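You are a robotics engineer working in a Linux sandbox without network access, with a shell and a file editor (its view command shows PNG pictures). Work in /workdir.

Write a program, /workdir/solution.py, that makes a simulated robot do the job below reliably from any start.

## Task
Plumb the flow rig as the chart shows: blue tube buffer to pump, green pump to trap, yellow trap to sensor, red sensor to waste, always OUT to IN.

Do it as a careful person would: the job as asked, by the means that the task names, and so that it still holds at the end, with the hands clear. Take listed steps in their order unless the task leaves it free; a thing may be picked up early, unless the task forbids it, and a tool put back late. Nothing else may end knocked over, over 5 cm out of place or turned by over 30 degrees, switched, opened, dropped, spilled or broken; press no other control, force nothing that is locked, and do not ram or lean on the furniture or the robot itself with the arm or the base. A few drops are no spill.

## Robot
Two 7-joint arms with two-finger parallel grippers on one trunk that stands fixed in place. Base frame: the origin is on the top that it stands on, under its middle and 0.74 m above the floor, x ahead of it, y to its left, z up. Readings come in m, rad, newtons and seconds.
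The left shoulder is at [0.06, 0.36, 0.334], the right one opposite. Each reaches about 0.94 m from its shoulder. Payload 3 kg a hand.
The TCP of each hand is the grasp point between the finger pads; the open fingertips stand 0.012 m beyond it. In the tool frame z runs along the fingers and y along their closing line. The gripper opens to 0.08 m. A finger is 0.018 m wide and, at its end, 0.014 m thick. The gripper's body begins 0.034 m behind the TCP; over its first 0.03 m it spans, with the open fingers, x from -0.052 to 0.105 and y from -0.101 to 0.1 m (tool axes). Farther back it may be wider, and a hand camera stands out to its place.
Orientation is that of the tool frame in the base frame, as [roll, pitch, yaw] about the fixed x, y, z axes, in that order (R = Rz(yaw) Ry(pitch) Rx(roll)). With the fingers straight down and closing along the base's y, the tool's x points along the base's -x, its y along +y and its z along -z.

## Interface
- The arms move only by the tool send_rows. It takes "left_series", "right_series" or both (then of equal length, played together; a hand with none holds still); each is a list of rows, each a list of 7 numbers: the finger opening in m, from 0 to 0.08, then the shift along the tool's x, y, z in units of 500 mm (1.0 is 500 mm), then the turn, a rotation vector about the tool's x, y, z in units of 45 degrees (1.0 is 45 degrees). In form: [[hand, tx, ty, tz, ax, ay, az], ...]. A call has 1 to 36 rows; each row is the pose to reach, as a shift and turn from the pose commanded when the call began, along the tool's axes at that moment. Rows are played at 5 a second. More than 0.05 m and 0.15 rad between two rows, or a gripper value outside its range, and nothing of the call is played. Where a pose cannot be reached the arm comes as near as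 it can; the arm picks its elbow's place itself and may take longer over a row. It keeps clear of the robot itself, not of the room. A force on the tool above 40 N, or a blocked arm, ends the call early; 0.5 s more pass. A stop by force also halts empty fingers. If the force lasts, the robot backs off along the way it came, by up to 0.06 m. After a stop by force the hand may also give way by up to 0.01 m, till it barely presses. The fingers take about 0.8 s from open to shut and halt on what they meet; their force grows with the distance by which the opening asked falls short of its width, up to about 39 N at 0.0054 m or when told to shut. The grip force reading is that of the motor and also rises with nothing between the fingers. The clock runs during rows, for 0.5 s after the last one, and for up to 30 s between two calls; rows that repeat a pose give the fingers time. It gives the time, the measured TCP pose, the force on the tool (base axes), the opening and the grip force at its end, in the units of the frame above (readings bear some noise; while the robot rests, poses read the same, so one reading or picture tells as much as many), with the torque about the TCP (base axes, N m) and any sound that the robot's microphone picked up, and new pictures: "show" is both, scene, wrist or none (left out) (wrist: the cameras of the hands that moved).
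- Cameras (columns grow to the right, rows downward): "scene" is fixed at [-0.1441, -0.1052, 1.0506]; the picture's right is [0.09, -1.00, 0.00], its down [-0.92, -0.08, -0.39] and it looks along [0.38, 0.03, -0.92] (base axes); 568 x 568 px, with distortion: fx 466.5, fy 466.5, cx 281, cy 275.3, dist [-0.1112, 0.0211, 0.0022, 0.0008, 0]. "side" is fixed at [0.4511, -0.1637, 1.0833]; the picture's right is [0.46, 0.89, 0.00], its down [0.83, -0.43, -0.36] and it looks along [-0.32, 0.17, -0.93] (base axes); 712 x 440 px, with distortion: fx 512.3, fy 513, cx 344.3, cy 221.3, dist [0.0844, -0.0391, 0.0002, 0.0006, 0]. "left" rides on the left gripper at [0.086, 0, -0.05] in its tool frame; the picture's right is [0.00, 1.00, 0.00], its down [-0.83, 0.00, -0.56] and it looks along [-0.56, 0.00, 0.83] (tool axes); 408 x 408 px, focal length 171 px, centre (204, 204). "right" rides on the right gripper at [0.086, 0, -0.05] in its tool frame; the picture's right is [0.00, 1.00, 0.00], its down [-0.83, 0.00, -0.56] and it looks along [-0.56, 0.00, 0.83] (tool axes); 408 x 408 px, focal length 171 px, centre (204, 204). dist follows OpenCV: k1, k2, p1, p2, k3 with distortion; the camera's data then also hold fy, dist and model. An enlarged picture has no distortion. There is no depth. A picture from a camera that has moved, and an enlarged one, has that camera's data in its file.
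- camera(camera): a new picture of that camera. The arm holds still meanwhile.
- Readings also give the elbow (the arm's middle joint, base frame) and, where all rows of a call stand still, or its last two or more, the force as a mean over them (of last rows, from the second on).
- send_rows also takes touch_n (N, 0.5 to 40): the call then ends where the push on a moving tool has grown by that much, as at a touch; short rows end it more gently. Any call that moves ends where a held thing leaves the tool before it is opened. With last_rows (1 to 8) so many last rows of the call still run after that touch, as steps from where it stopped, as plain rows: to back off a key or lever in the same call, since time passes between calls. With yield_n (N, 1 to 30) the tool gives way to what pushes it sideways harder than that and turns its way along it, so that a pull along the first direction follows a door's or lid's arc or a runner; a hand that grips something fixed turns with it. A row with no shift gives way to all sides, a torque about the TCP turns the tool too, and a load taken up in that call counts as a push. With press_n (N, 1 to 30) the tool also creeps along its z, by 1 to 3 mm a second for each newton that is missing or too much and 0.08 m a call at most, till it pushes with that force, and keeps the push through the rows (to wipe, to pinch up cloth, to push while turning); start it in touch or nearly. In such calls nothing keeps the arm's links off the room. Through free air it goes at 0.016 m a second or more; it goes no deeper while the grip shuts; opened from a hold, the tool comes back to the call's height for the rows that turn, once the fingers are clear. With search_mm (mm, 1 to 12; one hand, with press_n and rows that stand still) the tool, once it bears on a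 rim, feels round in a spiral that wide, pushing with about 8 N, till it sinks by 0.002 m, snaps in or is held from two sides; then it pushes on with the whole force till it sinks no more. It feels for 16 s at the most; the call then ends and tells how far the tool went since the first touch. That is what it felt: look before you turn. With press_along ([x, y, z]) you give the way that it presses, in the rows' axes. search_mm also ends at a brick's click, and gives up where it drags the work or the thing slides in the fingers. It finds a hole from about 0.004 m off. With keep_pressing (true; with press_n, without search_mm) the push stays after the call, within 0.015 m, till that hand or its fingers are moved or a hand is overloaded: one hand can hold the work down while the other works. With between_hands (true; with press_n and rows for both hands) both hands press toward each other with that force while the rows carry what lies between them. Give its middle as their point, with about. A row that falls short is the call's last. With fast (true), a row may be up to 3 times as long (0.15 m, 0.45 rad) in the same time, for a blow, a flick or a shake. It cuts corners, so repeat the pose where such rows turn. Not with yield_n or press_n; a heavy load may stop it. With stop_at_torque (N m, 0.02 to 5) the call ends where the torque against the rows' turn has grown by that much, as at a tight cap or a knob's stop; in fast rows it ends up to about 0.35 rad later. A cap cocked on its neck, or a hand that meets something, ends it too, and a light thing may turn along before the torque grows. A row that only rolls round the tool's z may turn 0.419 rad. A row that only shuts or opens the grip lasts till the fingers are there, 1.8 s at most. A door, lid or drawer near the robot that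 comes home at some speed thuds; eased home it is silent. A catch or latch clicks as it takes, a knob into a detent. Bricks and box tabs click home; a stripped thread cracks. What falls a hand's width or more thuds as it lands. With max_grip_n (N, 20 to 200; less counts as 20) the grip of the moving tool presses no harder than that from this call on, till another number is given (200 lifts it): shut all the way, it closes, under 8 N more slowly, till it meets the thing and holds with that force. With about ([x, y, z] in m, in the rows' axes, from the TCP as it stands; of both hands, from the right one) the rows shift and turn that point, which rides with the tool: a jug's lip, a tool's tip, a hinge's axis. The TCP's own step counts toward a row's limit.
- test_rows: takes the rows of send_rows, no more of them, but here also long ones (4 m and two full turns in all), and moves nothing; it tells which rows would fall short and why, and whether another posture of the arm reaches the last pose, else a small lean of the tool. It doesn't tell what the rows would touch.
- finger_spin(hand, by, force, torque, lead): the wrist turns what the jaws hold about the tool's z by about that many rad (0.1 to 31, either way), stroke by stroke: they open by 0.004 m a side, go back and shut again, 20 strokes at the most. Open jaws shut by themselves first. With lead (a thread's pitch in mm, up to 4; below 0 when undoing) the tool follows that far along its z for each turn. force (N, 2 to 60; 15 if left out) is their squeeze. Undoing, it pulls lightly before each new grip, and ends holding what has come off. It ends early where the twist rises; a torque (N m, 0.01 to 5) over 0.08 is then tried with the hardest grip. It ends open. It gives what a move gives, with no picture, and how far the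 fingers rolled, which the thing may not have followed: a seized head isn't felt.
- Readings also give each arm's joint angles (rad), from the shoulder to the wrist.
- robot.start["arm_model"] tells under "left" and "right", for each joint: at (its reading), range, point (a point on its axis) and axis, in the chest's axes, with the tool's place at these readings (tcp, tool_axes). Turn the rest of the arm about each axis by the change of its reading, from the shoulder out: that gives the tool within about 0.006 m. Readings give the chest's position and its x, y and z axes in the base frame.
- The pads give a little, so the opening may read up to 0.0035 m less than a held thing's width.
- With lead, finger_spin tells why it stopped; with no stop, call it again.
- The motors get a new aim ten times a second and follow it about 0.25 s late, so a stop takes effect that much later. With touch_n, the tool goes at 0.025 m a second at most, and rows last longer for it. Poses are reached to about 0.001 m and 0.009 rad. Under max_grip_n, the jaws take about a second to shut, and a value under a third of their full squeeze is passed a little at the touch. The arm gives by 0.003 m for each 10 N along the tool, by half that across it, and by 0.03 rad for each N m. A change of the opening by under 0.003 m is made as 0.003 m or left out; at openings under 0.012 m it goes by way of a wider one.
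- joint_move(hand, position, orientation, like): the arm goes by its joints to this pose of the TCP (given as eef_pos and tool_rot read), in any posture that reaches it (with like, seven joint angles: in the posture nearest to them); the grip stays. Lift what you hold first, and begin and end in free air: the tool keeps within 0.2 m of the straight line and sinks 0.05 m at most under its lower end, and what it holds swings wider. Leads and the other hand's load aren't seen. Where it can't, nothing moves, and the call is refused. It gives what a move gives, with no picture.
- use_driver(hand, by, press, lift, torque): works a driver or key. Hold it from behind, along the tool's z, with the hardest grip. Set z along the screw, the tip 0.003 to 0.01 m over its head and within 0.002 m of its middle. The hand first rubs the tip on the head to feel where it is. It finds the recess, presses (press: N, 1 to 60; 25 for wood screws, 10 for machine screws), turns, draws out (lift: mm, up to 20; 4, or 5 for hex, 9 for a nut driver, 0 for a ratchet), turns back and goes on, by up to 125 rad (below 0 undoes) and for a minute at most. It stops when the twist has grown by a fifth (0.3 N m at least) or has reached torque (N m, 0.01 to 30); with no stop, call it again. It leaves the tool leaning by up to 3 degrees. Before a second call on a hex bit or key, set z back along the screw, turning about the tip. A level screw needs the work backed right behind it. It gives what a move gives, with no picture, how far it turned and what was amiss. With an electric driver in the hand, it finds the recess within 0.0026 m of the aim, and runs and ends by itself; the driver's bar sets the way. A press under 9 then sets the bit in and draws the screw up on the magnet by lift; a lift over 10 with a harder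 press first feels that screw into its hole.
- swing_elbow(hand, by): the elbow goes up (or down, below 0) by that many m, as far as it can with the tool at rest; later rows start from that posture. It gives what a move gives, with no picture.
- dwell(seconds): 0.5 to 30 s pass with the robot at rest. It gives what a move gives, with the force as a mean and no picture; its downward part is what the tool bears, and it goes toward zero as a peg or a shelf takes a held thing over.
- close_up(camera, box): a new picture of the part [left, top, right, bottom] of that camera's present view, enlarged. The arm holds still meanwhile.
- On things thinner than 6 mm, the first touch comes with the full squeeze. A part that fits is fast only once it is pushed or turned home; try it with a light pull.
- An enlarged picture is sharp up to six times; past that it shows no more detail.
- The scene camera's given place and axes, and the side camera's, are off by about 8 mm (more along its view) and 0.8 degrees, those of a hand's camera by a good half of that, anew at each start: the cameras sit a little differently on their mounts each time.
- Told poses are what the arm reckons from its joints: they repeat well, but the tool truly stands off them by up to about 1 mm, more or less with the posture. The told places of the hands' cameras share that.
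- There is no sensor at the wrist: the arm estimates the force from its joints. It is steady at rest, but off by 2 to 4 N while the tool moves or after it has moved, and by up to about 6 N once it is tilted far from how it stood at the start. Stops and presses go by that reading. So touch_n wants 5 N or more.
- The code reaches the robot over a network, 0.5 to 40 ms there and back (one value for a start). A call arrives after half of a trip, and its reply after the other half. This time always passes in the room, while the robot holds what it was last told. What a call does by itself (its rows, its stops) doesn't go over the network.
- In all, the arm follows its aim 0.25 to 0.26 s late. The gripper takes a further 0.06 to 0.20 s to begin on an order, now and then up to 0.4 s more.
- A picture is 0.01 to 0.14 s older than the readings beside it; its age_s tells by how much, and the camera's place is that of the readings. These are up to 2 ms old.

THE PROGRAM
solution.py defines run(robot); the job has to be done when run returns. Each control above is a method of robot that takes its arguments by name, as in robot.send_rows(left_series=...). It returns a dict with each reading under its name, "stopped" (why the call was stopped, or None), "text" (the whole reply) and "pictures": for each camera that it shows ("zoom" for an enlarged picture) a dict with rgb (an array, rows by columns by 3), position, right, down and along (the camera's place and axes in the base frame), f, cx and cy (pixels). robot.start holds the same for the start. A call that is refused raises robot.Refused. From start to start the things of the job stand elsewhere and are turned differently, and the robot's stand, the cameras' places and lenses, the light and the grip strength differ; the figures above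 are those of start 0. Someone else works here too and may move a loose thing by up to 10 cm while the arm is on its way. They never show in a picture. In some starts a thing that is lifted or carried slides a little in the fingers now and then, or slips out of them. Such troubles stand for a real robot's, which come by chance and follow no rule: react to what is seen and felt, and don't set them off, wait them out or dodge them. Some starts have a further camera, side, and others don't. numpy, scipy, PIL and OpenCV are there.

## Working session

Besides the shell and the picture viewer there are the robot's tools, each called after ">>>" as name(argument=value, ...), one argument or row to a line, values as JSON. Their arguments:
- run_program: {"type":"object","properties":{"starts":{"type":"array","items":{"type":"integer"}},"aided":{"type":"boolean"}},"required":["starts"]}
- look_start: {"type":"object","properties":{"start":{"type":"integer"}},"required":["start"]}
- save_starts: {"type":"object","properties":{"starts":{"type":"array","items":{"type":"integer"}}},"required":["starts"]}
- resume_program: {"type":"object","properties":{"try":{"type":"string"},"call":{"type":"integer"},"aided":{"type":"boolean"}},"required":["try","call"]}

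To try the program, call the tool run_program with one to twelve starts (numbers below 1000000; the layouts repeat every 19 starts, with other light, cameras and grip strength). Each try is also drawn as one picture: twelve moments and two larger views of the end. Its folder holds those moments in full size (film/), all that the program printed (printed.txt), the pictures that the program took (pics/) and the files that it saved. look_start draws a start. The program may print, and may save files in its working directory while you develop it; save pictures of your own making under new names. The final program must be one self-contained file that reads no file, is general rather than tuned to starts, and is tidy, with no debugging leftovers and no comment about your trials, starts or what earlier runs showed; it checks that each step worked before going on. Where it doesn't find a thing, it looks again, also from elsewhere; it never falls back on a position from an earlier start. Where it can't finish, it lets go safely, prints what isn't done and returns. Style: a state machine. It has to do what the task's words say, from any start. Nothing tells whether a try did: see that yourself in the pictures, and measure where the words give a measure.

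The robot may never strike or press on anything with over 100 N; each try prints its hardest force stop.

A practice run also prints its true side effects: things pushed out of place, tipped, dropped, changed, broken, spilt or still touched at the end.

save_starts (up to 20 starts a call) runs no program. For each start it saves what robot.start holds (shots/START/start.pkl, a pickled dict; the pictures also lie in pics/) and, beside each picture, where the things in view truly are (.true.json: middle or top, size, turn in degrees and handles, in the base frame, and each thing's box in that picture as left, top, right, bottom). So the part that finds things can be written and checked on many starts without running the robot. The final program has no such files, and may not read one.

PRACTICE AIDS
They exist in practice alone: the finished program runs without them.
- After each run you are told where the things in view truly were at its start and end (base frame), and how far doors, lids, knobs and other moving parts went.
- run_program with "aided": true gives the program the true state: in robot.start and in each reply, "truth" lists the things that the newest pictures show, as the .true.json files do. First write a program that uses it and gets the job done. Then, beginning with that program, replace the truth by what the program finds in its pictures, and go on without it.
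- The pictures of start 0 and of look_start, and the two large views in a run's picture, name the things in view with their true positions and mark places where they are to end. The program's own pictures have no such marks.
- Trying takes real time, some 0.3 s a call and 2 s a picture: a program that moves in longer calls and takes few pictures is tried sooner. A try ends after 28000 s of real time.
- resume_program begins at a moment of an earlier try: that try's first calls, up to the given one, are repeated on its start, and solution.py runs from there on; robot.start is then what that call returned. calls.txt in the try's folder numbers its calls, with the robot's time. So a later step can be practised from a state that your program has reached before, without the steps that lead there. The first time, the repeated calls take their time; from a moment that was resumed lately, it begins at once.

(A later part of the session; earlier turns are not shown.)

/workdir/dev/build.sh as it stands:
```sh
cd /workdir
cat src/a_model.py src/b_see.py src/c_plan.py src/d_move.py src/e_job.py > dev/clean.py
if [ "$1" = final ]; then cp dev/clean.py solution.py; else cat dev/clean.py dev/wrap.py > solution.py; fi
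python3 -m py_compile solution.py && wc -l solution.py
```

```bash
cd /workdir && sed -n 1,450p src/e_job.py
```

```text
# ---------------------------------------------------------------------------------------------
# The state machine
# ---------------------------------------------------------------------------------------------

MOST_LOOKS = 24  # for one port
MOST_STOWING_LOOKS = 8
MOST_SECOND_LOOKS = 7  # for a tube's second end, before the tube is begun afresh
MOST_IDLE_LOOKS = 3
MOST_FRESH_STARTS = 3  # for one tube
MOST_INSPECTIONS = 12
MOST_SETBACKS = 30
PLUGGING_LIMIT = 0.1  # how far toward its own side an arm can plug
# Places (x, y, tilt) by way of which the left hand may travel; leaning back unwinds the arm.
DETOURS = ([], [(0.215, -0.04, 8.0)], [(0.22, -0.04, -10.0)])
# The way (x, y, z, tilt, yaw) of the left hand round the rig's corner to its siding, with a tube
# hanging from it; the right one mirrors it.
HOIST_WAY = ((0.25, 0.0, 0.44, -20), (0.25, 0.17, 0.44, -20), (0.29, 0.3, 0.44, -20),
             (0.33, 0.43, 0.44, -20), (0.42, 0.49, 0.44, 0, 90))
# The way on which each hand lets a hanging tube down, on the side where no tube is plugged yet.
LANDING_WAYS = {"left": ((0.25, -0.2, 0.44, 0), (0.25, -0.2, 0.25, 0), (0.24, -0.2, 0.12, 10)),
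                "right": ((0.25, 0.17, 0.44, -20), (0.25, 0.14, 0.24, -10), (0.24, 0.06, 0.14, 0))}
# How the left hand may turn and roll to get at a port, plainest first; the right one mirrors it.
APPROACHES = np.array([(0, 0), (0, 8), (0, -8), (0, 15), (0, -15), (0, 22), (0, -22), (-2, -15),
                       (-2, -22), (-3.5, -22), (-3.5, -28)])
# Shifts along the panel (mm, sideways and upward) that free a connector which sticks half way.
WIGGLE = [(0, 0)] * 5 + [(0, -1), (0, -2), (0, -2), (1, -1), (1, 1), (0, 2), (0, 2), (-1, 1),
                         (-1, -1), (0, 0)]


@dataclass
class Effort:
    """What has been tried for the port in hand."""
    port: Port
    keeper: Arm = None  # the arm that is to stow the tube, if it isn't to be plugged yet
    looks: int = 0
    idle_looks: int = 0  # since the tube was last moved
    blind_looks: int = 0  # those of them that showed no end of it
    snags: int = 0
    rechecked: bool = False
    stuck: set = field(default_factory=set)  # arms that found no good grip as things lie
    too_short: set = field(default_factory=set)  # arms that didn't reach the port
    bad_grips: list = field(default_factory=list)
    used_spots: list = field(default_factory=list)


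class Plumber:
    """Each state is a method that returns the next state; None ends the job."""

    def __init__(self, robot):
        self.robot = robot
        readings = dict(robot.start)
        self.arms = [Arm(robot, readings, "left", 1), Arm(robot, readings, "right", -1)]
        self.arm = None  # the arm at work; the other one is parked
        self.plugged, self.given_up, self.begun_afresh = set(), [], []
        self.effort = self.grip = self.overview = self.target = self.failed_state = None
        self.crept, self.reseated = [], []  # ports whose connector has crept out a little
        self.to_stow = [Effort(PORTS[-4], self.arms[1]), Effort(PORTS[-1], self.arms[0])]
        self.stowed = {}  # for a colour, the arm in whose siding it lies
        self.ends, self.connectors, self.clouds = [], [], {}
        self.setbacks = self.inspections = 0
        self.verified = False

    def run(self):
        state = self.clear_the_way
        while state is not None and self.setbacks < MOST_SETBACKS + 5:
            try:
                state = state()
            except (Setback, self.robot.Refused) as setback:
                print(f"{state.__name__}: {setback}")
                self.setbacks += 1
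                self.failed_state, state = state, self.recover
        missing = [str(port) for port in PORTS if port not in self.plugged]
        print("Not done: " + "; ".join(missing) if missing else "All four tubes are plugged in.")

    # --- getting about ------------------------------------------------------------------------

    @property
    def rig(self):
        return self.arm.rig

    @property
    def popped(self):
        """Whether a connector was heard to come out since the last inspection."""
        return any(arm.heard_pop for arm in self.arms) and self.inspections < MOST_INSPECTIONS

    @property
    def among_tubes(self):
        """Whether the hand is where it may catch on a plugged tube."""
        return bool(self.plugged) and not self.arm.beside

    def other_arm(self):
        return self.arms[self.arm is self.arms[0]]

    def room(self, pose):
        """How far the hand and the connector in it would be from the rig at this pose."""
        if self.rig is None:
            return np.inf
        points = hand_points(pose, self.arm.opening)
        if self.holding() and self.grip.on_collar:
            points = np.r_[points, (pose @ self.grip.held).place([[NOSE[1], 0.0, -NOSE[2]]])]
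        return self.rig.clearance(points, self.plugged)

    def slack(self, pose):
        """The length of tube to spare between the hand at this pose and the end that is plugged."""
        if not self.holding() or self.effort.port.partner not in self.plugged:
            return np.inf
        held, stub = min(self.grip.spot, RELIEF[0]), 0.03  # the tube leaves each hold straight
        tail = (pose @ self.grip.held).place([held - stub, 0.0, 0.0])
        root = self.rig.seat(self.effort.port.partner).at(RELIEF[0] - stub)
        return TUBE_LENGTH + held + RELIEF[0] - 2 * stub - np.linalg.norm(tail - root)

    def routes(self, goal):
        """Ways to the goal that pass over the tubes and clear the rig, the most direct first."""
        here, side = self.arm.pose, self.arm.side
        gap = min(trunk_gap(here, side), trunk_gap(goal, side)) - 0.008
        margin = min(0.005, self.room(here), self.room(goal)) - 0.001
        spare = min(0.0, self.slack(here), self.slack(goal)) - 0.015
        choices = [TRAVEL_HEIGHTS] if self.holding() else [TRAVEL_HEIGHTS[1:], TRAVEL_HEIGHTS[:1]]
        if here.is_near(goal, 0.025, 20) and min(here.position[2], goal.position[2]) > 0.04:
            yield [goal]
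        for heights, detour in itertools.product(choices, [[]] if self.arm.beside else DETOURS):
            for height, slant in itertools.product(heights, (False, True)):
                start, end = (pose.drawn_back(rise / -pose.axes[2, 2]) if slant else
                              pose.shifted(rise * UP) for pose in (here, goal)
                              for rise in [max(height - pose.position[2], 0.0)])
                middle = [self.arm.mirrored(x, y, height, tilt) for x, y, tilt in detour]
                way = [here, start, *middle, end, goal]
                legs = [(a, b) for a, b in zip(way, way[1:]) if not a.is_near(b, 0.002, 0.5)]
                if all(self.room(pose) > margin and self.slack(pose) > spare
                       and trunk_gap(pose, side) > gap
                       for a, b in legs for pose in a.towards(b, 0.015)):
                    yield [b for _, b in legs[:-1]] + [goal]
                    break

    def route(self, goal, *then):
        """A way to the goal that the arm can follow, also on through further poses; or None."""
        return next((way for way in self.routes(goal) if self.arm.can_reach(*way, *then)), None)

    def travel(self, goal):
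        """Go to the goal, or as near to it as the arm comes.

        An empty hand rises from among the tubes gently, and gives way to one that clings to it."""
        arm = self.arm
        rising = self.among_tubes and not self.holding() and arm.pose.position[2] < 0.085
        for limit in (6.0, 6.0, 7.0, 8.0, 15.0):
            way = self.route(goal)
            if way is None and not self.holding() and arm.pose.position[2] < 0.15:
                opening = arm.opening
                arm.retrace(0.15)
                self.unfold()
                arm.opening, rising, way = opening, False, self.route(goal)
            way = way or [*self.routes(goal), None][0]
            if way is None:
                raise Setback("there is no clear way")
            if not rising:
                return self.follow(*way)
            if arm.haul(way, limit, 0.02):
                return None
            aside = arm.pose.shifted(0.025 * unit(arm.pull * [1, 1, 0] - 2.0 * self.rig.inward))
            if self.room(aside) > 0.0:
                arm.move(aside, step=0.012)
        raise Setback("a tube clings to the hand")

    def unfold(self):
        """A low hand can't rise while its elbow is folded tight: work it outward, step by step."""
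        arm = self.arm
        for _ in range(8):
            if arm.pose.position[2] > 0.14 or arm.can_reach(arm.pose.at_height(0.2)):
                return
            steps = [arm.pose.shifted(0.03 * attitude(turn) @ arm.outward + rise * UP)
                     for rise in (0.03, 0.01) for turn in (0, -30, 30, -60, 60)]
            free = (step for step in steps if self.room(step) > 0.003 and arm.can_reach(step))
            step = next(free, None)
            if step is None or not arm.haul([step], 8.0, 0.02):
                return

    def follow(self, *way):
        """Go along a way; with a tube in the hand, gently enough not to pull the others out.

        A tube that catches with one end plugged may be winding round another one. It is taken
        all the way back, to be drawn out by its plugged end."""
        if not (self.holding() and self.among_tubes):
            return self.arm.move(*way, step=0.025 if self.holding() else 0.04)
        effort = self.effort
        winding = effort.port.partner in self.plugged and self.grip.spot > -0.1
        limit = min(6.0 + 1.5 * effort.snags ** 2, 30.0)
        if not self.arm.haul(way, limit, 0.5 if winding else 0.04):
            effort.snags += 1
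            effort.idle_looks = MOST_IDLE_LOOKS * winding
            self.note_bad_grip()
            self.put_down()
            raise Setback("the tube is caught")

    def first_in_reach(self, options, approach):
        """The first option with a pose that the hand gets to by way of approach(option)."""
        failed = []
        for option in options:
            if len(failed) < 40 and not any(option.pose.is_near(pose, 0.02, 3) for pose in failed):
                if self.route(approach(option), option.pose):
                    return option
                failed.append(option.pose)
        return None

    def come_up(self):
        """Bring the working hand up to its ready pose, in a posture with the elbow on top."""
        arm, ready = self.arm, self.arm.ready_pose(self.arm.beside)
        if arm.miss(ready) > 0.01:
            self.travel(ready)
        if arm.pose.position[2] < 0.24:
            arm.raise_whole(0.31)
        if arm.pose.position[2] < 0.24:
            raise Setback("the hand doesn't come up")
        if arm.twisted or arm.miss(ready) > 0.01:
            arm.swing_to(ready)

    def put_arm_away(self):
        if self.arm is not None:
            self.come_up()
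            self.arm.swing_to(self.arm.park_pose, PARK_JOINTS)
            self.arm = None

    def take_arm(self, arm, beside=False):
        """Bring this arm to work, before the rig or in its siding, and park the other one."""
        if arm is not self.arm or arm.beside != beside:
            self.put_arm_away()
            self.arm = arm
            arm.swing_to(arm.ready_pose(beside))
        elif arm.twisted:
            self.come_up()

    def look(self, points=None):
        """A picture from the working hand, without the connectors that are plugged in."""
        view = self.arm.look(points)
        for port in self.plugged:
            view.hide(self.rig.seat(port).rims(RELIEF[0], COLLAR[1], COLLAR[2] + 0.0015))
        return view

    def holding(self):
        return self.grip is not None and self.arm.opening == 0.0 and self.arm.width > EMPTY_WIDTH

    def holding_as_meant(self):
        least, most = self.grip.widths
        return self.holding() and least < self.arm.width < most

    def check_hold(self):
        """A collar that has slid out of the fingers may have left its tube in them."""
        grip = self.grip
        if not self.holding():
            raise Setback("the connector slipped out")
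        if self.arm.width < grip.widths[0]:
            grip.held = grip.held.shifted((grip.spot - RELIEF[0]) * grip.held.axes[:, 0])
            grip.spot, grip.fit_to_plug = RELIEF[0], False

    def let_go(self, gap=0.011, retreat=0.0):
        """Open the fingers by gap, retreat from the panel, and draw the hand back along them."""
        self.grip = None
        self.arm.set_opening(float(np.clip(self.arm.width + gap, 0.018, 0.08)))
        clear = self.arm.pose.shifted(-retreat * self.rig.inward)
        self.arm.move(clear, clear.drawn_back(0.024), step=0.012)

    def leave_port(self):
        """Let go of a seated connector; the fingertips may touch the panel, so they back away."""
        self.let_go(0.02, 0.008)

    def put_down(self):
        """Lower what the hand holds to just above the table, and let go of it."""
        arm = self.arm
        if self.holding() and arm.pose.position[2] > 0.3 and not arm.beside:
            arm.move(*(arm.mirrored(*place) for place in LANDING_WAYS[arm.name]), step=0.02)
        if self.holding():
            arm.feel_to(arm.pose.at_height(0.028))
        self.grip = None
        arm.set_opening(max(arm.opening, 0.025))

    def back_off(self):
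        """Get the hand out of a tight place, by the first of a few ways that is free."""
        here = self.arm.pose
        goals = [here.shifted(shift) for shift in (
            [0.015, 0.0, 0.025], [0.0, 0.0, 0.03], [-0.02, 0.0, 0.02], [-0.02, 0.0, 0.0],
            [0.0, -0.04 * np.sign(here.position[1]), 0.01])]
        for goal in sorted(goals, key=lambda goal: -min(self.room(goal), 0.006)):
            if self.room(goal) > 0.0:
                with contextlib.suppress(Setback):
                    return self.arm.move(goal, step=0.015)

    def can_deliver(self, arm):
        """Whether this arm can take the connector where it is to go: to its port, or a siding."""
        if self.effort.keeper:
            return arm is self.effort.keeper
        return (arm.side * self.rig.mouth(self.effort.port)[1] < PLUGGING_LIMIT
                and arm.name not in self.effort.too_short)

    def is_final(self, grip, arm):
        """Whether that can be done with this grip, without setting the connector down again."""
        fit = grip.fit_to_plug and grip.port == self.effort.port
        return (grip.fit_to_hoist if self.effort.keeper else fit) and self.can_deliver(arm)

    # --- getting ready ------------------------------------------------------------------------

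    def clear_the_way(self):
        """Park both hands high above their sidings."""
        for arm in sorted(self.arms, key=lambda arm: arm.side * arm.pose.position[1]):
            x, y, z = arm.pose.position
            arm.opening = 0.08
            arm.move(Pose(np.array([min(x, 0.54), y, max(z, 0.42)]), tool_axes()), arm.park_pose)
            arm.swing_to(arm.park_pose, PARK_JOINTS)
        return self.find_the_rig

    def find_the_rig(self):
        """With each hand: find the rig, then calibrate the camera on its ports."""
        for arm in self.arms:
            for y, tilt in ((0.0, 12.0), (-0.08, 5.0), (0.05, 20.0)):
                if arm.rig is None:
                    self.take_arm(arm)
                    self.come_up()
                    arm.move(arm.mirrored(0.23, y, 0.24, tilt))
                    self.calibrate_arm(arm, find_rig(arm.look()))
            if arm.rig is None:
                print(f"The {arm.name} camera doesn't find the rig.")
                return self.finish
        return self.choose_port

    def calibrate_arm(self, arm, rough):
        if rough is None:
            return
        arm.rig, views, side, result = rough, [], arm.side, None
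        try:
            for y, z, yaw, tilt, roll in ((0.03, 0.11, -30, 10, 0), (-0.04, 0.11, 25, 10, 0),
                                          (-0.14, 0.11, 0, 20, 0), (-0.10, 0.16, 0, -10, 15)):
                self.travel(Pose(rough.to_base([-0.065, y * side, z]),
                                 tool_axes(rough.yaw + yaw * side, tilt, roll * side)))
                field_of_view = CAMERA_PLACE + around(UP, 0.82) @ CAMERA_AXES
                views.append(arm.look(arm.pose.place(field_of_view)))
            result = calibrate(views, rough)
        finally:
            arm.mount, arm.rig = result or (np.zeros(6), None)

    # --- finding a connector ------------------------------------------------------------------

    def choose_port(self):
        """Take the tubes in their order; a port that was given up gets a second turn at the end."""
        waiting = [port for port in PORTS
                   if port not in self.plugged and self.given_up.count(port) < 2]
        if self.to_stow:
            self.effort = self.to_stow.pop(0)
            self.take_arm(self.effort.keeper)
            return self.seek
        if self.crept and not waiting:
            return self.reseat
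        if self.popped or not (waiting or self.verified or self.inspections >= MOST_INSPECTIONS):
            return self.inspect
        if not waiting:
            return self.finish
        self.effort = Effort(min(waiting, key=self.given_up.count))
        return self.seek

    @property
    def loose(self):
        """Whether neither end of the tube in hand is plugged."""
        return self.effort.port.partner not in self.plugged

    def port_for(self, end, ends):
        """Each end of a loose tube goes to the port on its own side, or the tube would twist.

        The sides are told near the tube's bend, as its legs may lie crossed."""
        port = self.effort.port
        others = [one for one in ends if np.linalg.norm(one.centre - end.centre) > 0.015]
        if not self.loose or len(others) != 1:
            return port
        ahead, apart = self.rig.inward, end.centre - others[0].centre
        if end.axis @ others[0].axis > 0.0:
            ahead, apart = end.axis + others[0].axis, end.at(-0.11) - others[0].at(-0.11)
        same_side = np.cross(ahead, apart)[2] * self.rig.outward(port)[1] > 0.0
        return port if same_side else port.partner

    def start_with_far_port(self, place):
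        """Of a loose tube's ports the farther comes first, as its end tows the other one along."""
        effort = self.effort
        ports = (effort.port, effort.port.partner)
        if self.loose and not (effort.looks or effort.keeper or set(ports) & set(self.given_up)):
            effort.port = max(ports, key=lambda port: abs(self.rig.mouth(port)[1] - place[1]))

    def siding_to_search(self):
        """The arm in whose siding the tube is to be sought next; None for before the rig."""
        likeliest = self.stowed.get(self.effort.port.colour)
        places = sorted([None, *self.arms], key=lambda place: place is not likeliest)
        return places[self.effort.blind_looks // 3 % 3] if self.loose else None

    def seek(self):
        """Look over the whole table for a loose end of the right colour, and choose an arm."""
        effort, keeper = self.effort, self.siding_to_search()
        if self.popped:
            return self.inspect
        if effort.keeper and (keeper or effort.looks >= MOST_STOWING_LOOKS):
            return self.choose_port
        if effort.looks >= MOST_LOOKS:
            self.given_up.append(effort.port)
            return self.choose_port
        hopeless = effort.idle_looks >= MOST_IDLE_LOOKS or effort.looks >= MOST_SECOND_LOOKS
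        fresh_starts = self.begun_afresh.count(effort.port.colour)
        if hopeless and not self.loose and fresh_starts < MOST_FRESH_STARTS:
            return self.unplug
        self.arm.opening = 0.08
        if not (keeper and self.arm.beside):
            self.take_overview()
        if keeper:
            x, y = ((0.0, 0.0), (0.02, 0.05), (-0.07, -0.03))[effort.idle_looks % 3]
            self.ends, self.target = [], self.rig.siding(keeper.side) + [x, y * keeper.side, 0.0]
            self.start_with_far_port(self.target)
            self.take_arm(keeper, beside=True)
            return self.survey
        if not self.ends:
            self.target = self.rig.to_base([-0.1, (0.0, 0.17, -0.17)[effort.idle_looks % 3], 0.0])
            return self.survey
        self.start_with_far_port(np.mean([end.centre for end in self.ends], axis=0))
        ends = sorted(self.ends, key=lambda end: self.port_for(end, self.ends) != effort.port)
        place = ends[effort.idle_looks // 2 % len(ends)].centre
        close = [end.centre for end in ends if np.linalg.norm(end.centre - place) < 0.1]
        self.target = np.mean(close, axis=0)
        self.take_arm(min(self.arms, key=lambda arm: self.arm_cost(arm, place)))
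        return self.survey

    def take_overview(self):
        """Look at all the table before the rig, and note where the tube's free ends seem to be."""
        self.take_arm(self.arm)
        y = (0.0, -0.1, 0.04)[self.effort.idle_looks // 2 % 3]
        self.travel(self.arm.mirrored(self.rig.origin[0] - 0.02, y, 0.24, -20.0))
        self.overview = self.look()
        ends = spot_connectors([self.overview], self.effort.port.colour, self.rig, np.zeros(3),
                               (COLLAR[2],), 0.3, reach=0.4)[:1 + self.loose]
        self.ends = [end for end in ends if end.quality > ends[0].quality - 0.25]

    def arm_cost(self, arm, place):
        """Arms work best on the side away from them; the one that can deliver is preferred."""
        effort = self.effort
        ys = arm.side * np.array([place[1], self.rig.mouth(effort.port)[1]])
        hardship = strain(Pose(place + 0.008 * UP, tool_axes(0.0, 13.0)), arm.side)
        return (20.0 * (arm.name in effort.stuck) + 2.0 * min(hardship, 4.0)
                + (10.0 if effort.keeper else 2.0) * (not self.can_deliver(arm))
                + 0.5 * (arm is not self.arm) + 8.0 * max(*ys, 0.03))

    def measure(self):
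        """Measure the connectors and the tubes about the target from three sides."""
        effort, arm, views = self.effort, self.arm, []
        effort.looks += 1
        effort.idle_looks += 1
        arm.opening = 0.08
        if arm.beside:
            x, y, _ = self.rig.siding(arm.side) * [1, arm.side, 1]
            area = around(self.target, 0.14)
```

```bash
cd /workdir && sed -n 451,900p src/e_job.py
```

```text
            stands = [(x + 0.02, y, 0.18, -15.0)]
            stands += [(x - 0.02, y + aside, 0.16, -6.0) for aside in (0.055, -0.055)]
        else:
            x, y = self.rig.origin[0], np.clip(arm.side * self.target[1], -0.12, 0.0)
            area = around(np.r_[min(self.target[0] - 0.02, x - 0.11), self.target[1], 0.0], 0.125)
            stands = [(x - 0.02, y, 0.18, -20.0)]
            stands += [(x - 0.075, y + aside, 0.16, -6.0) for aside in (0.08, -0.08)]
        for stand in stands:
            self.travel(arm.mirrored(*stand))
            views.append(self.look(area))
        self.connectors = measure_connectors(views, effort.port.colour, self.rig, self.target)
        self.clouds = {colour: np.r_[tube_points(views, colour, self.rig),
                                     nose_points(views, colour, self.rig, self.target)]
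                       for colour in PAINTS}

    def survey(self):
        """Take a close look at the loose ends, and at their tube for places to grip it."""
        effort = self.effort
        self.measure()
        effort.blind_looks += not self.connectors
        for port, connector in itertools.product((effort.port, effort.port.partner),
                                                 self.connectors):
            depth, beside = self.depth_in(port, connector)
            if beside < 0.003 and depth > NOSE[1] - NOSE[0] - 0.0015:
                self.plugged.add(port)
                return self.choose_port
        return self.choose_grip if self.connectors else self.seek

    def depth_in(self, port, connector):
        """How deep the nose's tip is in the port, and how far from the port's axis."""
        depth, side, height = (connector.at(NOSE[1]) - self.rig.mouth(port)) @ self.rig.axes
        return depth, np.hypot(side, height)

    def ranked_grips(self, grips, arm):
        """The grips that this arm may reach, with what they cost it, the cheapest first.

        The oftener the connector has been laid out in vain, the dearer it is to do so again."""
        detour = min(1.65 + 0.6 * len(self.effort.used_spots), 5.0)
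        ranked = [replace(grip, cost=grip.cost + strain(grip.pose, arm.side)
                          + detour * (not self.is_final(grip, arm))) for grip in grips]
        return sorted((grip for grip in ranked if grip.cost < np.inf), key=lambda grip: grip.cost)

    def choose_grip(self):
        """Take the cheapest grip that the arm reaches, unless the other arm has a better one."""
        effort, grips, scene = self.effort, [], (self.clouds, self.rig, self.plugged)
        for connector in self.connectors:
            port = self.port_for(connector, max(self.connectors, self.ends, key=len))
            for grip in possible_grips(connector, port, *scene):
                grip.cost += (1.0 if effort.keeper else 3.0) * (port != effort.port)
                risk = winding_risk(grip.point, port, *scene)
                grip.cost += 20.0 * risk / (1 + len(effort.used_spots) // 2)
                for bad in effort.bad_grips:
                    grip.cost += 2.0 * np.exp(-np.linalg.norm(grip.pose.position - bad) / 0.01)
                if not self.arm.beside or (grip.facing and in_siding(grip.pose.position)):
                    grips.append(grip)
        own, other = (self.ranked_grips(grips, arm) for arm in (self.arm, self.other_arm()))
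        if other and not effort.stuck:
            own = [grip for grip in own if grip.cost < other[0].cost + 1.2]
        self.arm.opening = 0.025
        self.grip = self.first_in_reach(own, lambda grip: grip.way_in[0])
        if self.grip is not None:
            return self.hover
        effort.stuck = {self.arm.name}
        return self.seek

    # --- taking it ----------------------------------------------------------------------------

    def hover(self):
        """Stand over the place to be gripped and check that the connector still lies there."""
        grip, effort = self.grip, self.effort
        above, colour = grip.way_in[0], effort.port.colour
        self.arm.opening = grip.opening
        self.travel(above)
        if self.arm.miss(above) > 0.008:
            self.note_bad_grip()
            raise Setback("the hand doesn't get over the connector")
        view = self.look(around(grip.point, 0.035, 0.01))
        if grip.on_collar:
            seen = fit_connector([view], colour, grip.connector, (0.004, 0.004, 0.0003, 8, 1))
            shift = np.linalg.norm(seen.centre - grip.connector.centre)
            there = seen.quality > 0.6 and shift < 0.003
        else:
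            patch = grip.point + grid(*[np.linspace(-0.005, 0.005, 5)] * 2, [0.0])[:, :, 0]
            there = view.sample(view.paints[colour] + view.covered(colour), patch).max() > 0.5
        if there or effort.rechecked:
            effort.rechecked = False
            return self.take
        effort.rechecked, self.grip = True, None
        return self.seek

    def note_bad_grip(self):
        """Shun this place from now on; after three bad grips the other arm gets a turn."""
        self.effort.bad_grips.append(self.grip.pose.position)
        if len(self.effort.bad_grips) % 3 == 0:
            self.effort.stuck = {self.arm.name}

    def take(self):
        """Feel down to the connector, shut the fingers and judge by their width what they hold."""
        grip, arm, effort = self.grip, self.arm, self.effort
        if arm.feel_to(*grip.way_in[1:]) < 0.006:
            arm.set_opening(0.0)
        if not self.holding_as_meant():
            self.note_bad_grip()
            self.let_go()
            return self.seek
        effort.stuck, effort.idle_looks, effort.blind_looks = set(), 0, 0
        grip.fit_to_plug &= arm.pose.is_near(grip.pose, 0.003, 5)
        grip.held = arm.pose.inverse() @ grip.pose @ grip.held
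        grip.held.position[1] = 0.0
        depth, beside = self.depth_in(effort.port, grip.connector)
        if depth > 0.0 and beside < 0.005 and self.is_final(grip, arm):
            return self.press
        out = arm.pose.shifted(way_out(grip, arm.pose, self.clouds) + 0.002 * UP)
        out = out if self.room(out) > 0.003 else arm.pose
        self.follow(out, out.drawn_back(0.024))
        if arm.beside:
            return self.fetch
        if not self.is_final(grip, arm):
            return self.lay_out
        return self.stow if effort.keeper else self.carry

    def hoist(self, way):
        """Carry a hanging tube along a high way, noting where it would be if it fell."""
        for place in way:
            self.check_hold()
            if self.arm.pose.position[2] < 0.3:
                self.note_bad_grip()
                raise Setback("the tube doesn't come up")
            self.arm.swing_to(self.arm.mirrored(*place))
            self.stowed[self.effort.port.colour] = self.arm if self.arm.beside else None

    def lift_clear(self):
        """Draw the whole tube up from among the others."""
        y = min(self.arm.side * self.arm.pose.position[1], 0.1)
        self.travel(self.arm.mirrored(0.27, y, 0.36, -5.0))

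    def let_down(self, way=()):
        """Bring a hanging tube along the way to before the rig, and let it down, still held."""
        above, *down = LANDING_WAYS[self.arm.name]
        self.hoist([*(place for place in way if place[1] > above[1]), above])
        self.arm.move(*(self.arm.mirrored(*place) for place in down), step=0.02)
        self.check_hold()
        self.connectors, self.grip.connector.centre = [], self.arm.pose.position * [1, 1, 0]

    def stow(self):
        """Lift the whole tube off the table, and lay it down in the arm's siding."""
        side = self.arm.side
        self.lift_clear()
        self.hoist(HOIST_WAY)
        self.travel(Pose(self.rig.siding(side) + [-0.03, 0.04 * side, 0.05], tool_axes(90 * side)))
        self.check_hold()
        self.put_down()
        return self.choose_port

    def fetch(self):
        """Lift the whole tube out of the siding, and bring it before the rig."""
        self.travel(self.arm.mirrored(*HOIST_WAY[-1]))
        self.let_down(HOIST_WAY[-2::-1])
        return self.carry if self.is_final(self.grip, self.arm) else self.lay_out

    def free_space(self, place):
        """How far the other tubes are from a place on the table, as the overview showed them."""
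        offsets = 0.002 * grid(np.arange(-40, 26), np.arange(-25, 26), [0.0])[:, :, 0]
        lying = np.r_[place[:2], TUBE_RADIUS] + offsets
        rise = PORT_HEIGHT + 0.008 + self.rig.to_rig(lying)[..., :1] / 3  # of a tube from a port
        hanging = lying + np.clip(rise, 0.0, PORT_HEIGHT) * UP
        (x, y, _), view, free = np.moveaxis(offsets, -1, 0), self.overview, 0.05
        for colour in set(PAINTS) - {self.effort.port.colour}:
            hung = any(port.colour == colour for port in self.plugged)
            taken = view.sample(view.paints[colour], hanging if hung else lying) > 0.4
            tail = 0.04 * hung  # a hanging tube would also prop up the tube behind the connector
            free = np.hypot(1.2 * (x - np.clip(x, -tail, 0.0)), y)[taken].min(initial=free)
        return free

    def lane(self):
        """The y at which the connector in hand is best laid, and the cost per metre off it."""
        port = self.grip.port
        in_a_loop = any(Rig.port_y(other) < Rig.port_y(port) < Rig.port_y(other.partner)
                        for other in self.plugged if other.partner in self.plugged)
        if len(self.plugged) > 1 and not in_a_loop:
            return self.rig.mouth(port)[1], 15.0
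        return (self.arm.pose.position[1] + self.rig.mouth(port)[1]) / 2, 6.0

    def place_cost(self, place):
        """How badly the connector in hand would lie at this place, for its next grip."""
        port, y, (lane, price) = self.grip.port, place[1], self.lane()
        best_depth = 0.06 if MODULE_TOPS[port.module][1] > 0.15 else 0.075
        cost = 30 * abs(self.rig.to_rig(place)[0] + best_depth) + price * abs(y - lane)
        cost += 70 * (0.05 - self.free_space(place))
        sides = [arm.side for arm in self.arms if self.can_deliver(arm)]
        cost += 40 * max(sum(sides) * y - 0.04, 0.0)  # within easy reach of an arm that can deliver
        others = [one for one in self.connectors
                  if one is not self.grip.connector and self.grip.trailing < 0.04]
        for other in others if self.loose else [self.rig.seat(port.partner)]:
            apart = (place - other.centre) @ self.rig.outward(port)  # on the port's side
            cost += 70 * np.clip(0.05 - apart, 0.0, 0.04)
        for used in self.effort.used_spots:
            cost += np.exp(-np.linalg.norm(place - used) / 0.02)
        return cost

    def laying_places(self):
        """Places for the front of the stiff piece in the hand, with where the connector would end.

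        Returns a list of (cost, place, end), the best first."""
        start, partner, places = self.grip.connector.centre, self.grip.port.partner, []
        for depth, y in itertools.product((0.05, 0.06, 0.075, 0.09, 0.11, 0.14),
                                          np.arange(-0.21, 0.211, 0.015)):
            place = np.array([self.rig.to_base([-depth, y, 0.0])[0], y, COLLAR[2]])
            if partner in self.plugged and np.linalg.norm(place - self.rig.mouth(partner)) > 0.21:
                continue
            distance = np.linalg.norm(start - place) + 1e-6
            end = place + (start - place) * min(self.grip.trailing / distance, 1.0)
            cost = self.place_cost(end) + 40 * max(self.arm.side * y - 0.06, 0.0)
            cost += 80 * max(min(self.grip.trailing, 0.05) - np.linalg.norm(end - start), 0.0)
            places.append((cost, place, end))
        return sorted(places, key=lambda place: place[0])[:90]

    def laying_poses(self):
        """Grips as they could be set down to make the connector lie better, the best first."""
        grip, arm, options = self.grip, self.arm, []
        spare = min(0.015, self.slack(arm.pose) + 0.02)
        hand = grip.held.inverse().shifted([grip.trailing, 0.0, 0.0])
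        share = min(grip.trailing / 0.08, 1.0)  # of the trailing tube in the connector's heading
        for (cost, place, end), heading, pitch in itertools.product(
                self.laying_places(), range(-180, 180, 15), (0, 10, -10)):
            pose = Pose(place, attitude(self.rig.yaw + heading, pitch)) @ hand
            height = max(pose.position[2] + abs(pitch) / 3000, lowest_height(pose.axes))
            pose = pose.at_height(height + 0.001)
            hardship = strain(pose, arm.side)
            if (hardship < 3.0 and abs(heading_of(-pose.axes[:, 0])) < 120
                    and pose.place(HAND_BODY)[:, 2].min() > 0.012
                    and self.slack(pose) > spare and self.room(pose) > 0.005):
                bend = share * wrap(heading_of(end - place) - heading)
                across = abs(wrap(heading + bend))
                needed = 0.04 + 0.1 * np.sin(np.radians(min(across, 180 - across) - 25))
                total = cost + (1 - 0.6 * share) * across / 25 + abs(bend) / 60 + abs(pitch) / 30
                total += 60 * max(needed + self.rig.to_rig(end)[0], 0.0)  # room to grip it again
                options.append(replace(grip, point=end, pose=pose, cost=total + hardship))
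        return sorted(options, key=lambda option: option.cost)

    def lay_out(self):
        """Lay the connector in a free place before the rig, pointing at it, for a better grip."""
        arm, effort = self.arm, self.effort
        chosen = self.first_in_reach(self.laying_poses(), lambda one: one.pose.shifted(0.025 * UP))
        if chosen is None:
            self.note_bad_grip()
            self.put_down()
            self.back_off()
            return self.seek
        self.target = chosen.point
        effort.used_spots.append(self.target)
        self.travel(chosen.pose.shifted(0.025 * UP))
        self.check_hold()
        arm.feel_to(chosen.pose)
        carry_on = self.grip.on_collar and self.can_deliver(arm)
        self.let_go()
        return self.survey if carry_on and effort.looks < 3 and not arm.twisted else self.seek

    # --- plugging it --------------------------------------------------------------------------

    def plug_pose(self, gap, yaw, roll):
        """The hand's pose that holds the nose that gap before the port.

        The nose points up a little, as the push bends the wrist the other way. Further pushes
        with the same grip try other slopes."""
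        axes = attitude(self.rig.yaw + yaw, (2, 6, -2)[self.grip.presses % 3], roll)
        tip = self.rig.mouth(self.effort.port) - gap * self.rig.inward
        return Pose(tip - NOSE[1] * axes[:, 0], axes) @ self.grip.held.inverse()

    def way_to_port(self):
        """Poses that lead before the port, the last being the one to press from; or None."""
        for yaw, roll in self.arm.side * APPROACHES:
            before = self.plug_pose(0.012, 3 * yaw, roll)
            start, home = self.plug_pose(0.004, yaw, roll), self.plug_pose(-0.011, yaw, roll)
            if self.rig.clearance(home.place(HAND_BODY), self.plugged) > 0.0015:
                way = self.route(before, start, home)
                if way:
                    return way + [start]
        return None

    def carry(self):
        """Bring the connector before its port."""
        way = self.way_to_port()
        if way is None:
            other_can = self.can_deliver(self.other_arm())
            self.effort.too_short = {self.arm.name} if other_can else set()
            return self.lay_out
        self.follow(*way[:-1])
        return self.aim

    def aim(self):
        """Look how the connector now sits in the fingers, and set its nose before the hole."""
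        arm, grip = self.arm, self.grip
        self.check_hold()
        expected = arm.pose @ grip.held
        view = arm.look(around(expected.position, 0.015, 0.015))
        seen = measure_held(view, self.effort.port.colour, expected) if grip.on_collar else None
        if seen is None:
            grip.held = arm.pose.inverse() @ expected.shifted(-0.012 * UP)  # it may hang lower
            return self.lay_out
        grip.held = arm.pose.inverse() @ seen
        grip.held.position[1] = 0.0
        sound = grip.presses < 3 and grip.lean < MOST_LEAN + 6 and not grip.by_the_rim
        way = sound and self.way_to_port()
        if not way:
            return self.lay_out
        arm.move(*way, step=0.008)
        if arm.miss(way[-1]) > 0.006:
            raise Setback("the hand doesn't get to the port")
        return self.press

    def press(self):
        """Press the connector in till it snaps, feeling for the hole.

        If it sticks half way, it is wiggled about the line on which it was aimed."""
        arm, port, inward = self.arm, self.effort.port, self.rig.inward
        aimed = arm.pose.position
        snapped = arm.push([arm.pose] * 3, inward, search_mm=5)
        if not snapped and self.holding_as_meant():
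            off_line = ((arm.pose.position - aimed) @ self.rig.axes)[1:]
            shifts = (0.001 * np.array(WIGGLE) - off_line) @ self.rig.axes[:, 1:].T
            snapped = arm.push([arm.pose.shifted(shift) for shift in shifts], inward)
        if snapped:
            self.plugged.add(port)
            self.verified = False
            self.leave_port()
            return self.choose_port
        self.grip.presses += 1
        arm.move(arm.pose.shifted(-0.02 * inward), step=0.005)
        return self.aim

    # --- checking and ending ------------------------------------------------------------------

    def inspect(self):
        """Look at every port; those whose collar doesn't meet the panel are to be done again."""
        self.inspections += 1
        for arm in self.arms:
            arm.heard_pop = False
        arm, unseen, self.crept = self.arm, set(self.plugged), []
        arm.opening = 0.08
        self.take_arm(arm)
        for y in -arm.side * np.array([0.17, 0.0, -0.17, 0.1, -0.1]):
            seats = {port: self.rig.seat(port) for port in unseen
                     if abs(self.rig.port_y(port) - y) < 0.13}
            if not seats:
                continue
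            place = self.rig.to_base([-0.05, y, 0.15])
            place[1] = arm.side * np.clip(arm.side * place[1], -0.18, 0.08)
            self.travel(Pose(place, tool_axes(self.rig.yaw, -5.0)))
            view = arm.look(np.concatenate([around(seat.centre, 0.03) for seat in seats.values()]))
            gaps = {}
            for port, seat in seats.items():
                seen = fit_connector([view], port.colour, seat, (0.004, 0.001, 0.0001, 2, 1))
                gap = (seat.centre - seen.centre) @ self.rig.inward
                if seen.quality > 0.6 and gap < 0.0035:
                    gaps[port] = gap
            unseen -= set(gaps)
            flush = min([0.0002, *gaps.values()])
            self.crept += [port for port, gap in gaps.items()
                           if gap - flush > 0.0005 + 0.001 * self.reseated.count(port)]
        self.plugged -= unseen
        self.verified = True
        return self.choose_port

    def take_seated(self, port):
        """Take hold of the connector in this port, which becomes the port in hand."""
        self.effort, seat = Effort(port), self.rig.seat(port)
        self.take_arm(self.arm if self.arm.side * seat.centre[1] < 0.05 else self.other_arm())
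        self.grip = make_grip(port, seat, PLUG_SPOT, seat.at(PLUG_SPOT), seat.axis, self.rig.yaw,
                              24.0, 0.009)
        arm = self.arm
        arm.opening = self.grip.opening + 0.003
        for yaw, roll in arm.side * APPROACHES:
            home = self.plug_pose(NOSE[0] - NOSE[1], yaw, roll)
            free = self.rig.clearance(home.place(HAND_BODY), self.plugged) > 0.002
            way = free and self.route(home.drawn_back(0.03), home)
            if way:
                arm.move(*way)
                if arm.feel_to(home) < 0.003:
                    arm.set_opening(0.0)
                break
        return self.holding_as_meant()

    def reseat(self):
        """Press a connector that has crept out a little home again."""
        self.reseated.append(self.crept.pop())
        self.verified = False
        if self.take_seated(self.reseated[-1]):
            self.arm.push([self.arm.pose] * 5, self.rig.inward, force=22)
        self.leave_port()
        return self.choose_port

    def unplug(self):
        """A tube's second end can't be had: pull out the first one, and lay the tube out afresh."""
        port = self.effort.port.partner
        self.begun_afresh.append(port.colour)
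        if not self.take_seated(port):
            self.leave_port()
            return self.choose_port
        self.plugged.discard(port)
        self.arm.move(self.arm.pose.shifted(-0.025 * self.rig.inward), step=0.005)
        self.arm.heard_pop = False
        self.check_hold()
        self.lift_clear()
        self.let_down()
        return self.lay_out

    def recover(self):
        """After a setback: put down what is held, get the hand clear and look afresh."""
        arm = self.arm
        if arm is None:
            return self.clear_the_way if self.setbacks < MOST_SETBACKS else None
        on_its_way = self.failed_state in (self.take, self.carry, self.aim, self.press)
        if self.holding() and on_its_way and not arm.beside:
            self.back_off()
            return self.lay_out
        self.put_down()
        self.back_off()
        if self.setbacks >= MOST_SETBACKS:
            return self.finish
        if any(arm.rig is None for arm in self.arms):
            return self.find_the_rig
        busy = self.effort is not None and self.effort.port not in self.plugged
        return self.seek if busy else self.choose_port

    def finish(self):
        self.put_arm_away()
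        return None


def run(robot):
    Plumber(robot).run()
```

```bash
cd /workdir && cp -r src src_058b && sh dev/build.sh && cat dev/wrap.py && cat dev/sum.py
```

```text
2010 solution.py


# ======================= development logging (not part of the final program) =======================
import pickle as _pk, time as _tm, traceback as _tb
np.set_printoptions(precision=4, suppress=True, linewidth=200)
_LOG = {'views': [], 'events': []}
_F = open('dev.txt', 'w')
def _say(*a):
    print(*a, file=_F, flush=True)
_PL = [None]; _LIMIT = 2000
class _Spy:
    def __init__(s, r): s._r = r; s.start = r.start; s.Refused = r.Refused; s.truth = None; s.n = 0
    def __getattr__(s, k):
        f = getattr(s._r, k)
        def g(**kw):
            r = f(**kw); s.n += 1
            if r.get('time_s', 0) > _LIMIT: raise RuntimeError('dev time limit')
            s.t = r.get('time_s', 0)
            if r.get('truth'): s.truth = r['truth']
            if k in ('camera', 'close_up'):
                s.pic = list(r['pictures'].values())[0]
            elif k == 'test_rows':
                if 'fall short' in r['text']: _say('      test no:', r['text'][28:130])
            else:
                h = kw.get('hand') or ('left' if 'left_series' in kw else 'right')
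                ex = [l for l in r['text'].split('\n') if not l.startswith(("left_", "right_", "chest", "time_s", "head")) and "joints allow" not in l]
                R = Rotation.from_euler('xyz', r[h + '_tool_rot']).as_matrix() @ np.diag([-1., 1, -1])
                e = Rotation.from_matrix(R).as_euler('ZYX', degrees=True) * [1, -1, 1]
                _say(f"    #{s.n} {r['time_s']} {k[:4]} {h[0]} {[a for a in kw if a.endswith('_n')] or ''} p", np.array(r[h + '_eef_pos']), np.round(e, 1), 'F', r[h + '_contact_force'], 'w', r[h + '_width'], 'q', np.round(r[h + '_joint angles'], 1), 'ey', r[h + '_elbow'][1], ' | '.join(ex)[:330])
            return r
        return g
_look = Arm.look
def _look2(self, points=None):
    v = _look(self, points); pl = _PL[0]
    ok, jpg = cv2.imencode('.png', np.ascontiguousarray(self.robot.pic['rgb'][..., ::-1]))
    g = pl.grip
    _LOG['views'].append(dict({k: x for k, x in self.robot.pic.items() if k != 'rgb'}, png=jpg, n=self.robot.n, cam=self.name, state=pl._state, pos=self.pose.position, axes=self.pose.axes, mount=self.mount, white=self.white, rig=None if self.rig is None else self.rig.pose, truth=self.robot.truth, colour=pl.effort and pl.effort.port.colour, port=pl.effort and PORTS.index(pl.effort.port), held=g and (g.held.position.copy(), g.held.axes), plugged=[PORTS.index(p) for p in pl.plugged], target=pl.target))
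    _say(f'    #{self.robot.n} view {len(_LOG["views"]) - 1}')
    return v
Arm.look = _look2
_fit = fit_connector
def fit_connector(views, colour, guess, spread, rounds=2):
    c = _fit(views, colour, guess, spread, rounds)
    if len(views) == 1: _say('      fit', colour, np.round((c.centre - guess.centre) * 1000, 1), round(heading_of(c.axis) - heading_of(guess.axis), 1), round(c.quality, 2))
    return c
_mh = measure_held
def measure_held(view, colour, expected):
    p = _mh(view, colour, expected)
    ts = [t for t in _PL[0].robot.truth or [] if t['name'] == colour + ' connector']
    t = min(ts, key=lambda t: np.linalg.norm(np.array(t['centre']) - expected.position)) if ts else None
    _say('      held', None if p is None else (np.round((p.position - expected.position) * 1000, 1), round(pitch_of(p.axes[:, 0]))), 'true', t and (np.round((np.array(t['centre']) - expected.position) * 1000, 1), t['tilt'] - 90))
    return p
def _wrap_state(name):
    f = getattr(Plumber, name)
    def g(self):
        self._state = name; t = _tm.process_time()
        _say(name.upper(), self.effort and self.effort.port, self.arm and self.arm.name)
        n0 = self.robot.n
        try: r = f(self)
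        except (Setback, self.robot.Refused) as e: _say('  SETBACK', e); raise
        finally: _LOG['events'].append((name, self.effort and PORTS.index(self.effort.port), n0))
        if name == 'find_the_rig':
            for a in self.arms: _say('  rig', a.rig and a.rig.pose, a.mount)
        if name == 'seek': _say('  target', self.target)
        if name == 'lay_out': _say('  end', self.target)
        if name == 'survey':
            for c in self.connectors: _say('  conn', c.centre, round(heading_of(c.axis)), round(pitch_of(c.axis)), round(c.quality, 2))
            for t_ in self.robot.truth or []:
                if t_['name'] == self.effort.port.colour + ' connector': _say('  true', t_['centre'], wrap(t_['yaw'] + 90), t_['tilt'] - 90)
        if name == 'choose_grip' and r.__name__ == 'hover':
            q = self.grip; e = Rotation.from_matrix(q.pose.axes @ np.diag([-1., 1, -1])).as_euler('ZYX', degrees=True) * [1, -1, 1]
            _say('  grip', q.pose.position, np.round(e), 'spot', round(q.spot, 3), 'open', round(q.opening, 3), 'cost', round(q.cost, 2), 'plug' if q.fit_to_plug else '', 'side', np.round(q.sidestep[:2] * 1000))
        if _tm.process_time() - t > 2: _say('  cpu', round(_tm.process_time() - t, 1))
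        return r
    g.__name__ = name
    setattr(Plumber, name, g)
for _n in 'clear_the_way find_the_rig choose_port seek survey unplug choose_grip hover take stow fetch lay_out carry aim press inspect reseat recover finish'.split():
    if hasattr(Plumber, _n): _wrap_state(_n)
def run(robot):
    pl = _PL[0] = Plumber(_Spy(robot))
    try:
        pl.run()
    except Exception:
        _say(_tb.format_exc()); print(_tb.format_exc()[-500:] if 'dev time' not in _tb.format_exc() else 'DEV LIMIT')
    ev = _LOG['events']
    print(' '.join(f"{k}:" + ''.join({'seek': 's', 'survey': 'v', 'unplug': 'U', 'take': 't', 'lay_out': 'L', 'stow': 'S', 'fetch': 'F', 'press': 'P', 'recover': '!', 'inspect': 'I', 'reseat': 'R'}.get(n, '') for n, p, _ in ev if p == k) for k in range(8)))
    _pk.dump(_LOG, open('log.pkl', 'wb'))
import sys,re
import numpy as np
run=sys.argv[1]; a=int(sys.argv[2]) if len(sys.argv)>2 else 0; b=int(sys.argv[3]) if len(sys.argv)>3 else 1e9
n=0; st=''; line=''; out=[]; view=0; first=True
def nums(s): return [float(x) for x in re.findall(r'-?\d+\.?\d*',s)]
for l in open(f'runs/{run}/dev.txt'):
    m=re.match(r'\s+#(\d+)',l)
    if m: n=int(m[1])
    if not a<=n<=b: continue
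    if l[0]!=' ':
        w=l.split(); st=w[0] if w else st
        if st in('SURVEY','FOLLOW_TUBE'): line+=f"\n#{n} {w[1][0]}:{w[4][:4]}{w[5][0]} {w[6][0]}{' FOLLOW'*(st!='SURVEY')}"; first=True
        elif st in('INSPECT','UNPLUG','RESEAT','RECOVER','FINISH'): line+=f' [{st}]'
        elif st in('STOW','FETCH'): line+=' '+st
        elif st=='PRESS': line+=' P'
        elif st=='LAY_OUT': line+=' L'
    elif m and ' view ' in l:
        view=int(l.split()[-1])
        if st in('SURVEY','FOLLOW_TUBE') and first: line+=f' v{view}'; first=False
        if st=='AIM': line+=f' aim{view}'
    elif l.startswith('  conn'): v=nums(l); line+=f" c({v[0]*1000:.0f},{v[1]*1000:.0f},{v[2]*1000:.0f} h{v[3]:.0f} p{v[4]:.0f} q{v[5]*100:.0f})"
    elif l.startswith('  grip'): v=nums(l); line+=f" G(y{v[3]:.0f} t{v[4]:.0f} s{v[6]*1000:.0f} ${v[8]:.1f}{' plug' if 'plug' in l else ''}{' side%.0f,%.0f'%tuple(v[9:11]) if any(v[9:11]) else ''})"
    elif l.startswith('  end'): v=nums(l); line+=f"->{v[0]*1000:.0f},{v[1]*1000:.0f}"
    elif l.startswith('  SETBACK'): line+=' !'+re.sub(r'stopped in row \d+ \(\w+ hand\): ','',l[10:].strip())[:32]
    elif l.startswith('      held'): line+=' None' if 'held None' in l else ''
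    elif l.startswith('      fit') and st=='HOVER': v=nums(l); line+='' if v[-1]>0.6 and np.hypot(*v[:2])<3 else f' moved{v[:2]}q{v[-1]}'
    elif m:
        if st=='TAKE' and 'touch_n' in l and 'stopped' in l: line+=' touch'
        if st=='TAKE' and 'touch_n' in prev and ' w' not in line[line.rfind(' G('):]: line+=f" w{float(re.search(r' w (\S+)',l)[1])*1000:.1f}"
        if st=='LAY_OUT' and 'touch_n' in l: v=nums(l.split(' p ')[1]); line=line[:line.rfind(' L')+2]+''.join(re.findall(r' <[^>]*>',line[line.rfind(' L'):]))+f"({v[0]*1000:.0f},{v[1]*1000:.0f},{v[2]*1000:.0f} y{v[3]:.0f} t{v[4]:.0f})"
        h=re.search(r'heard: ([^|]*)',l)
        if h: line+=f" <{h[1].strip()}@{n}>"
    if m: prev=l
print(line)
```

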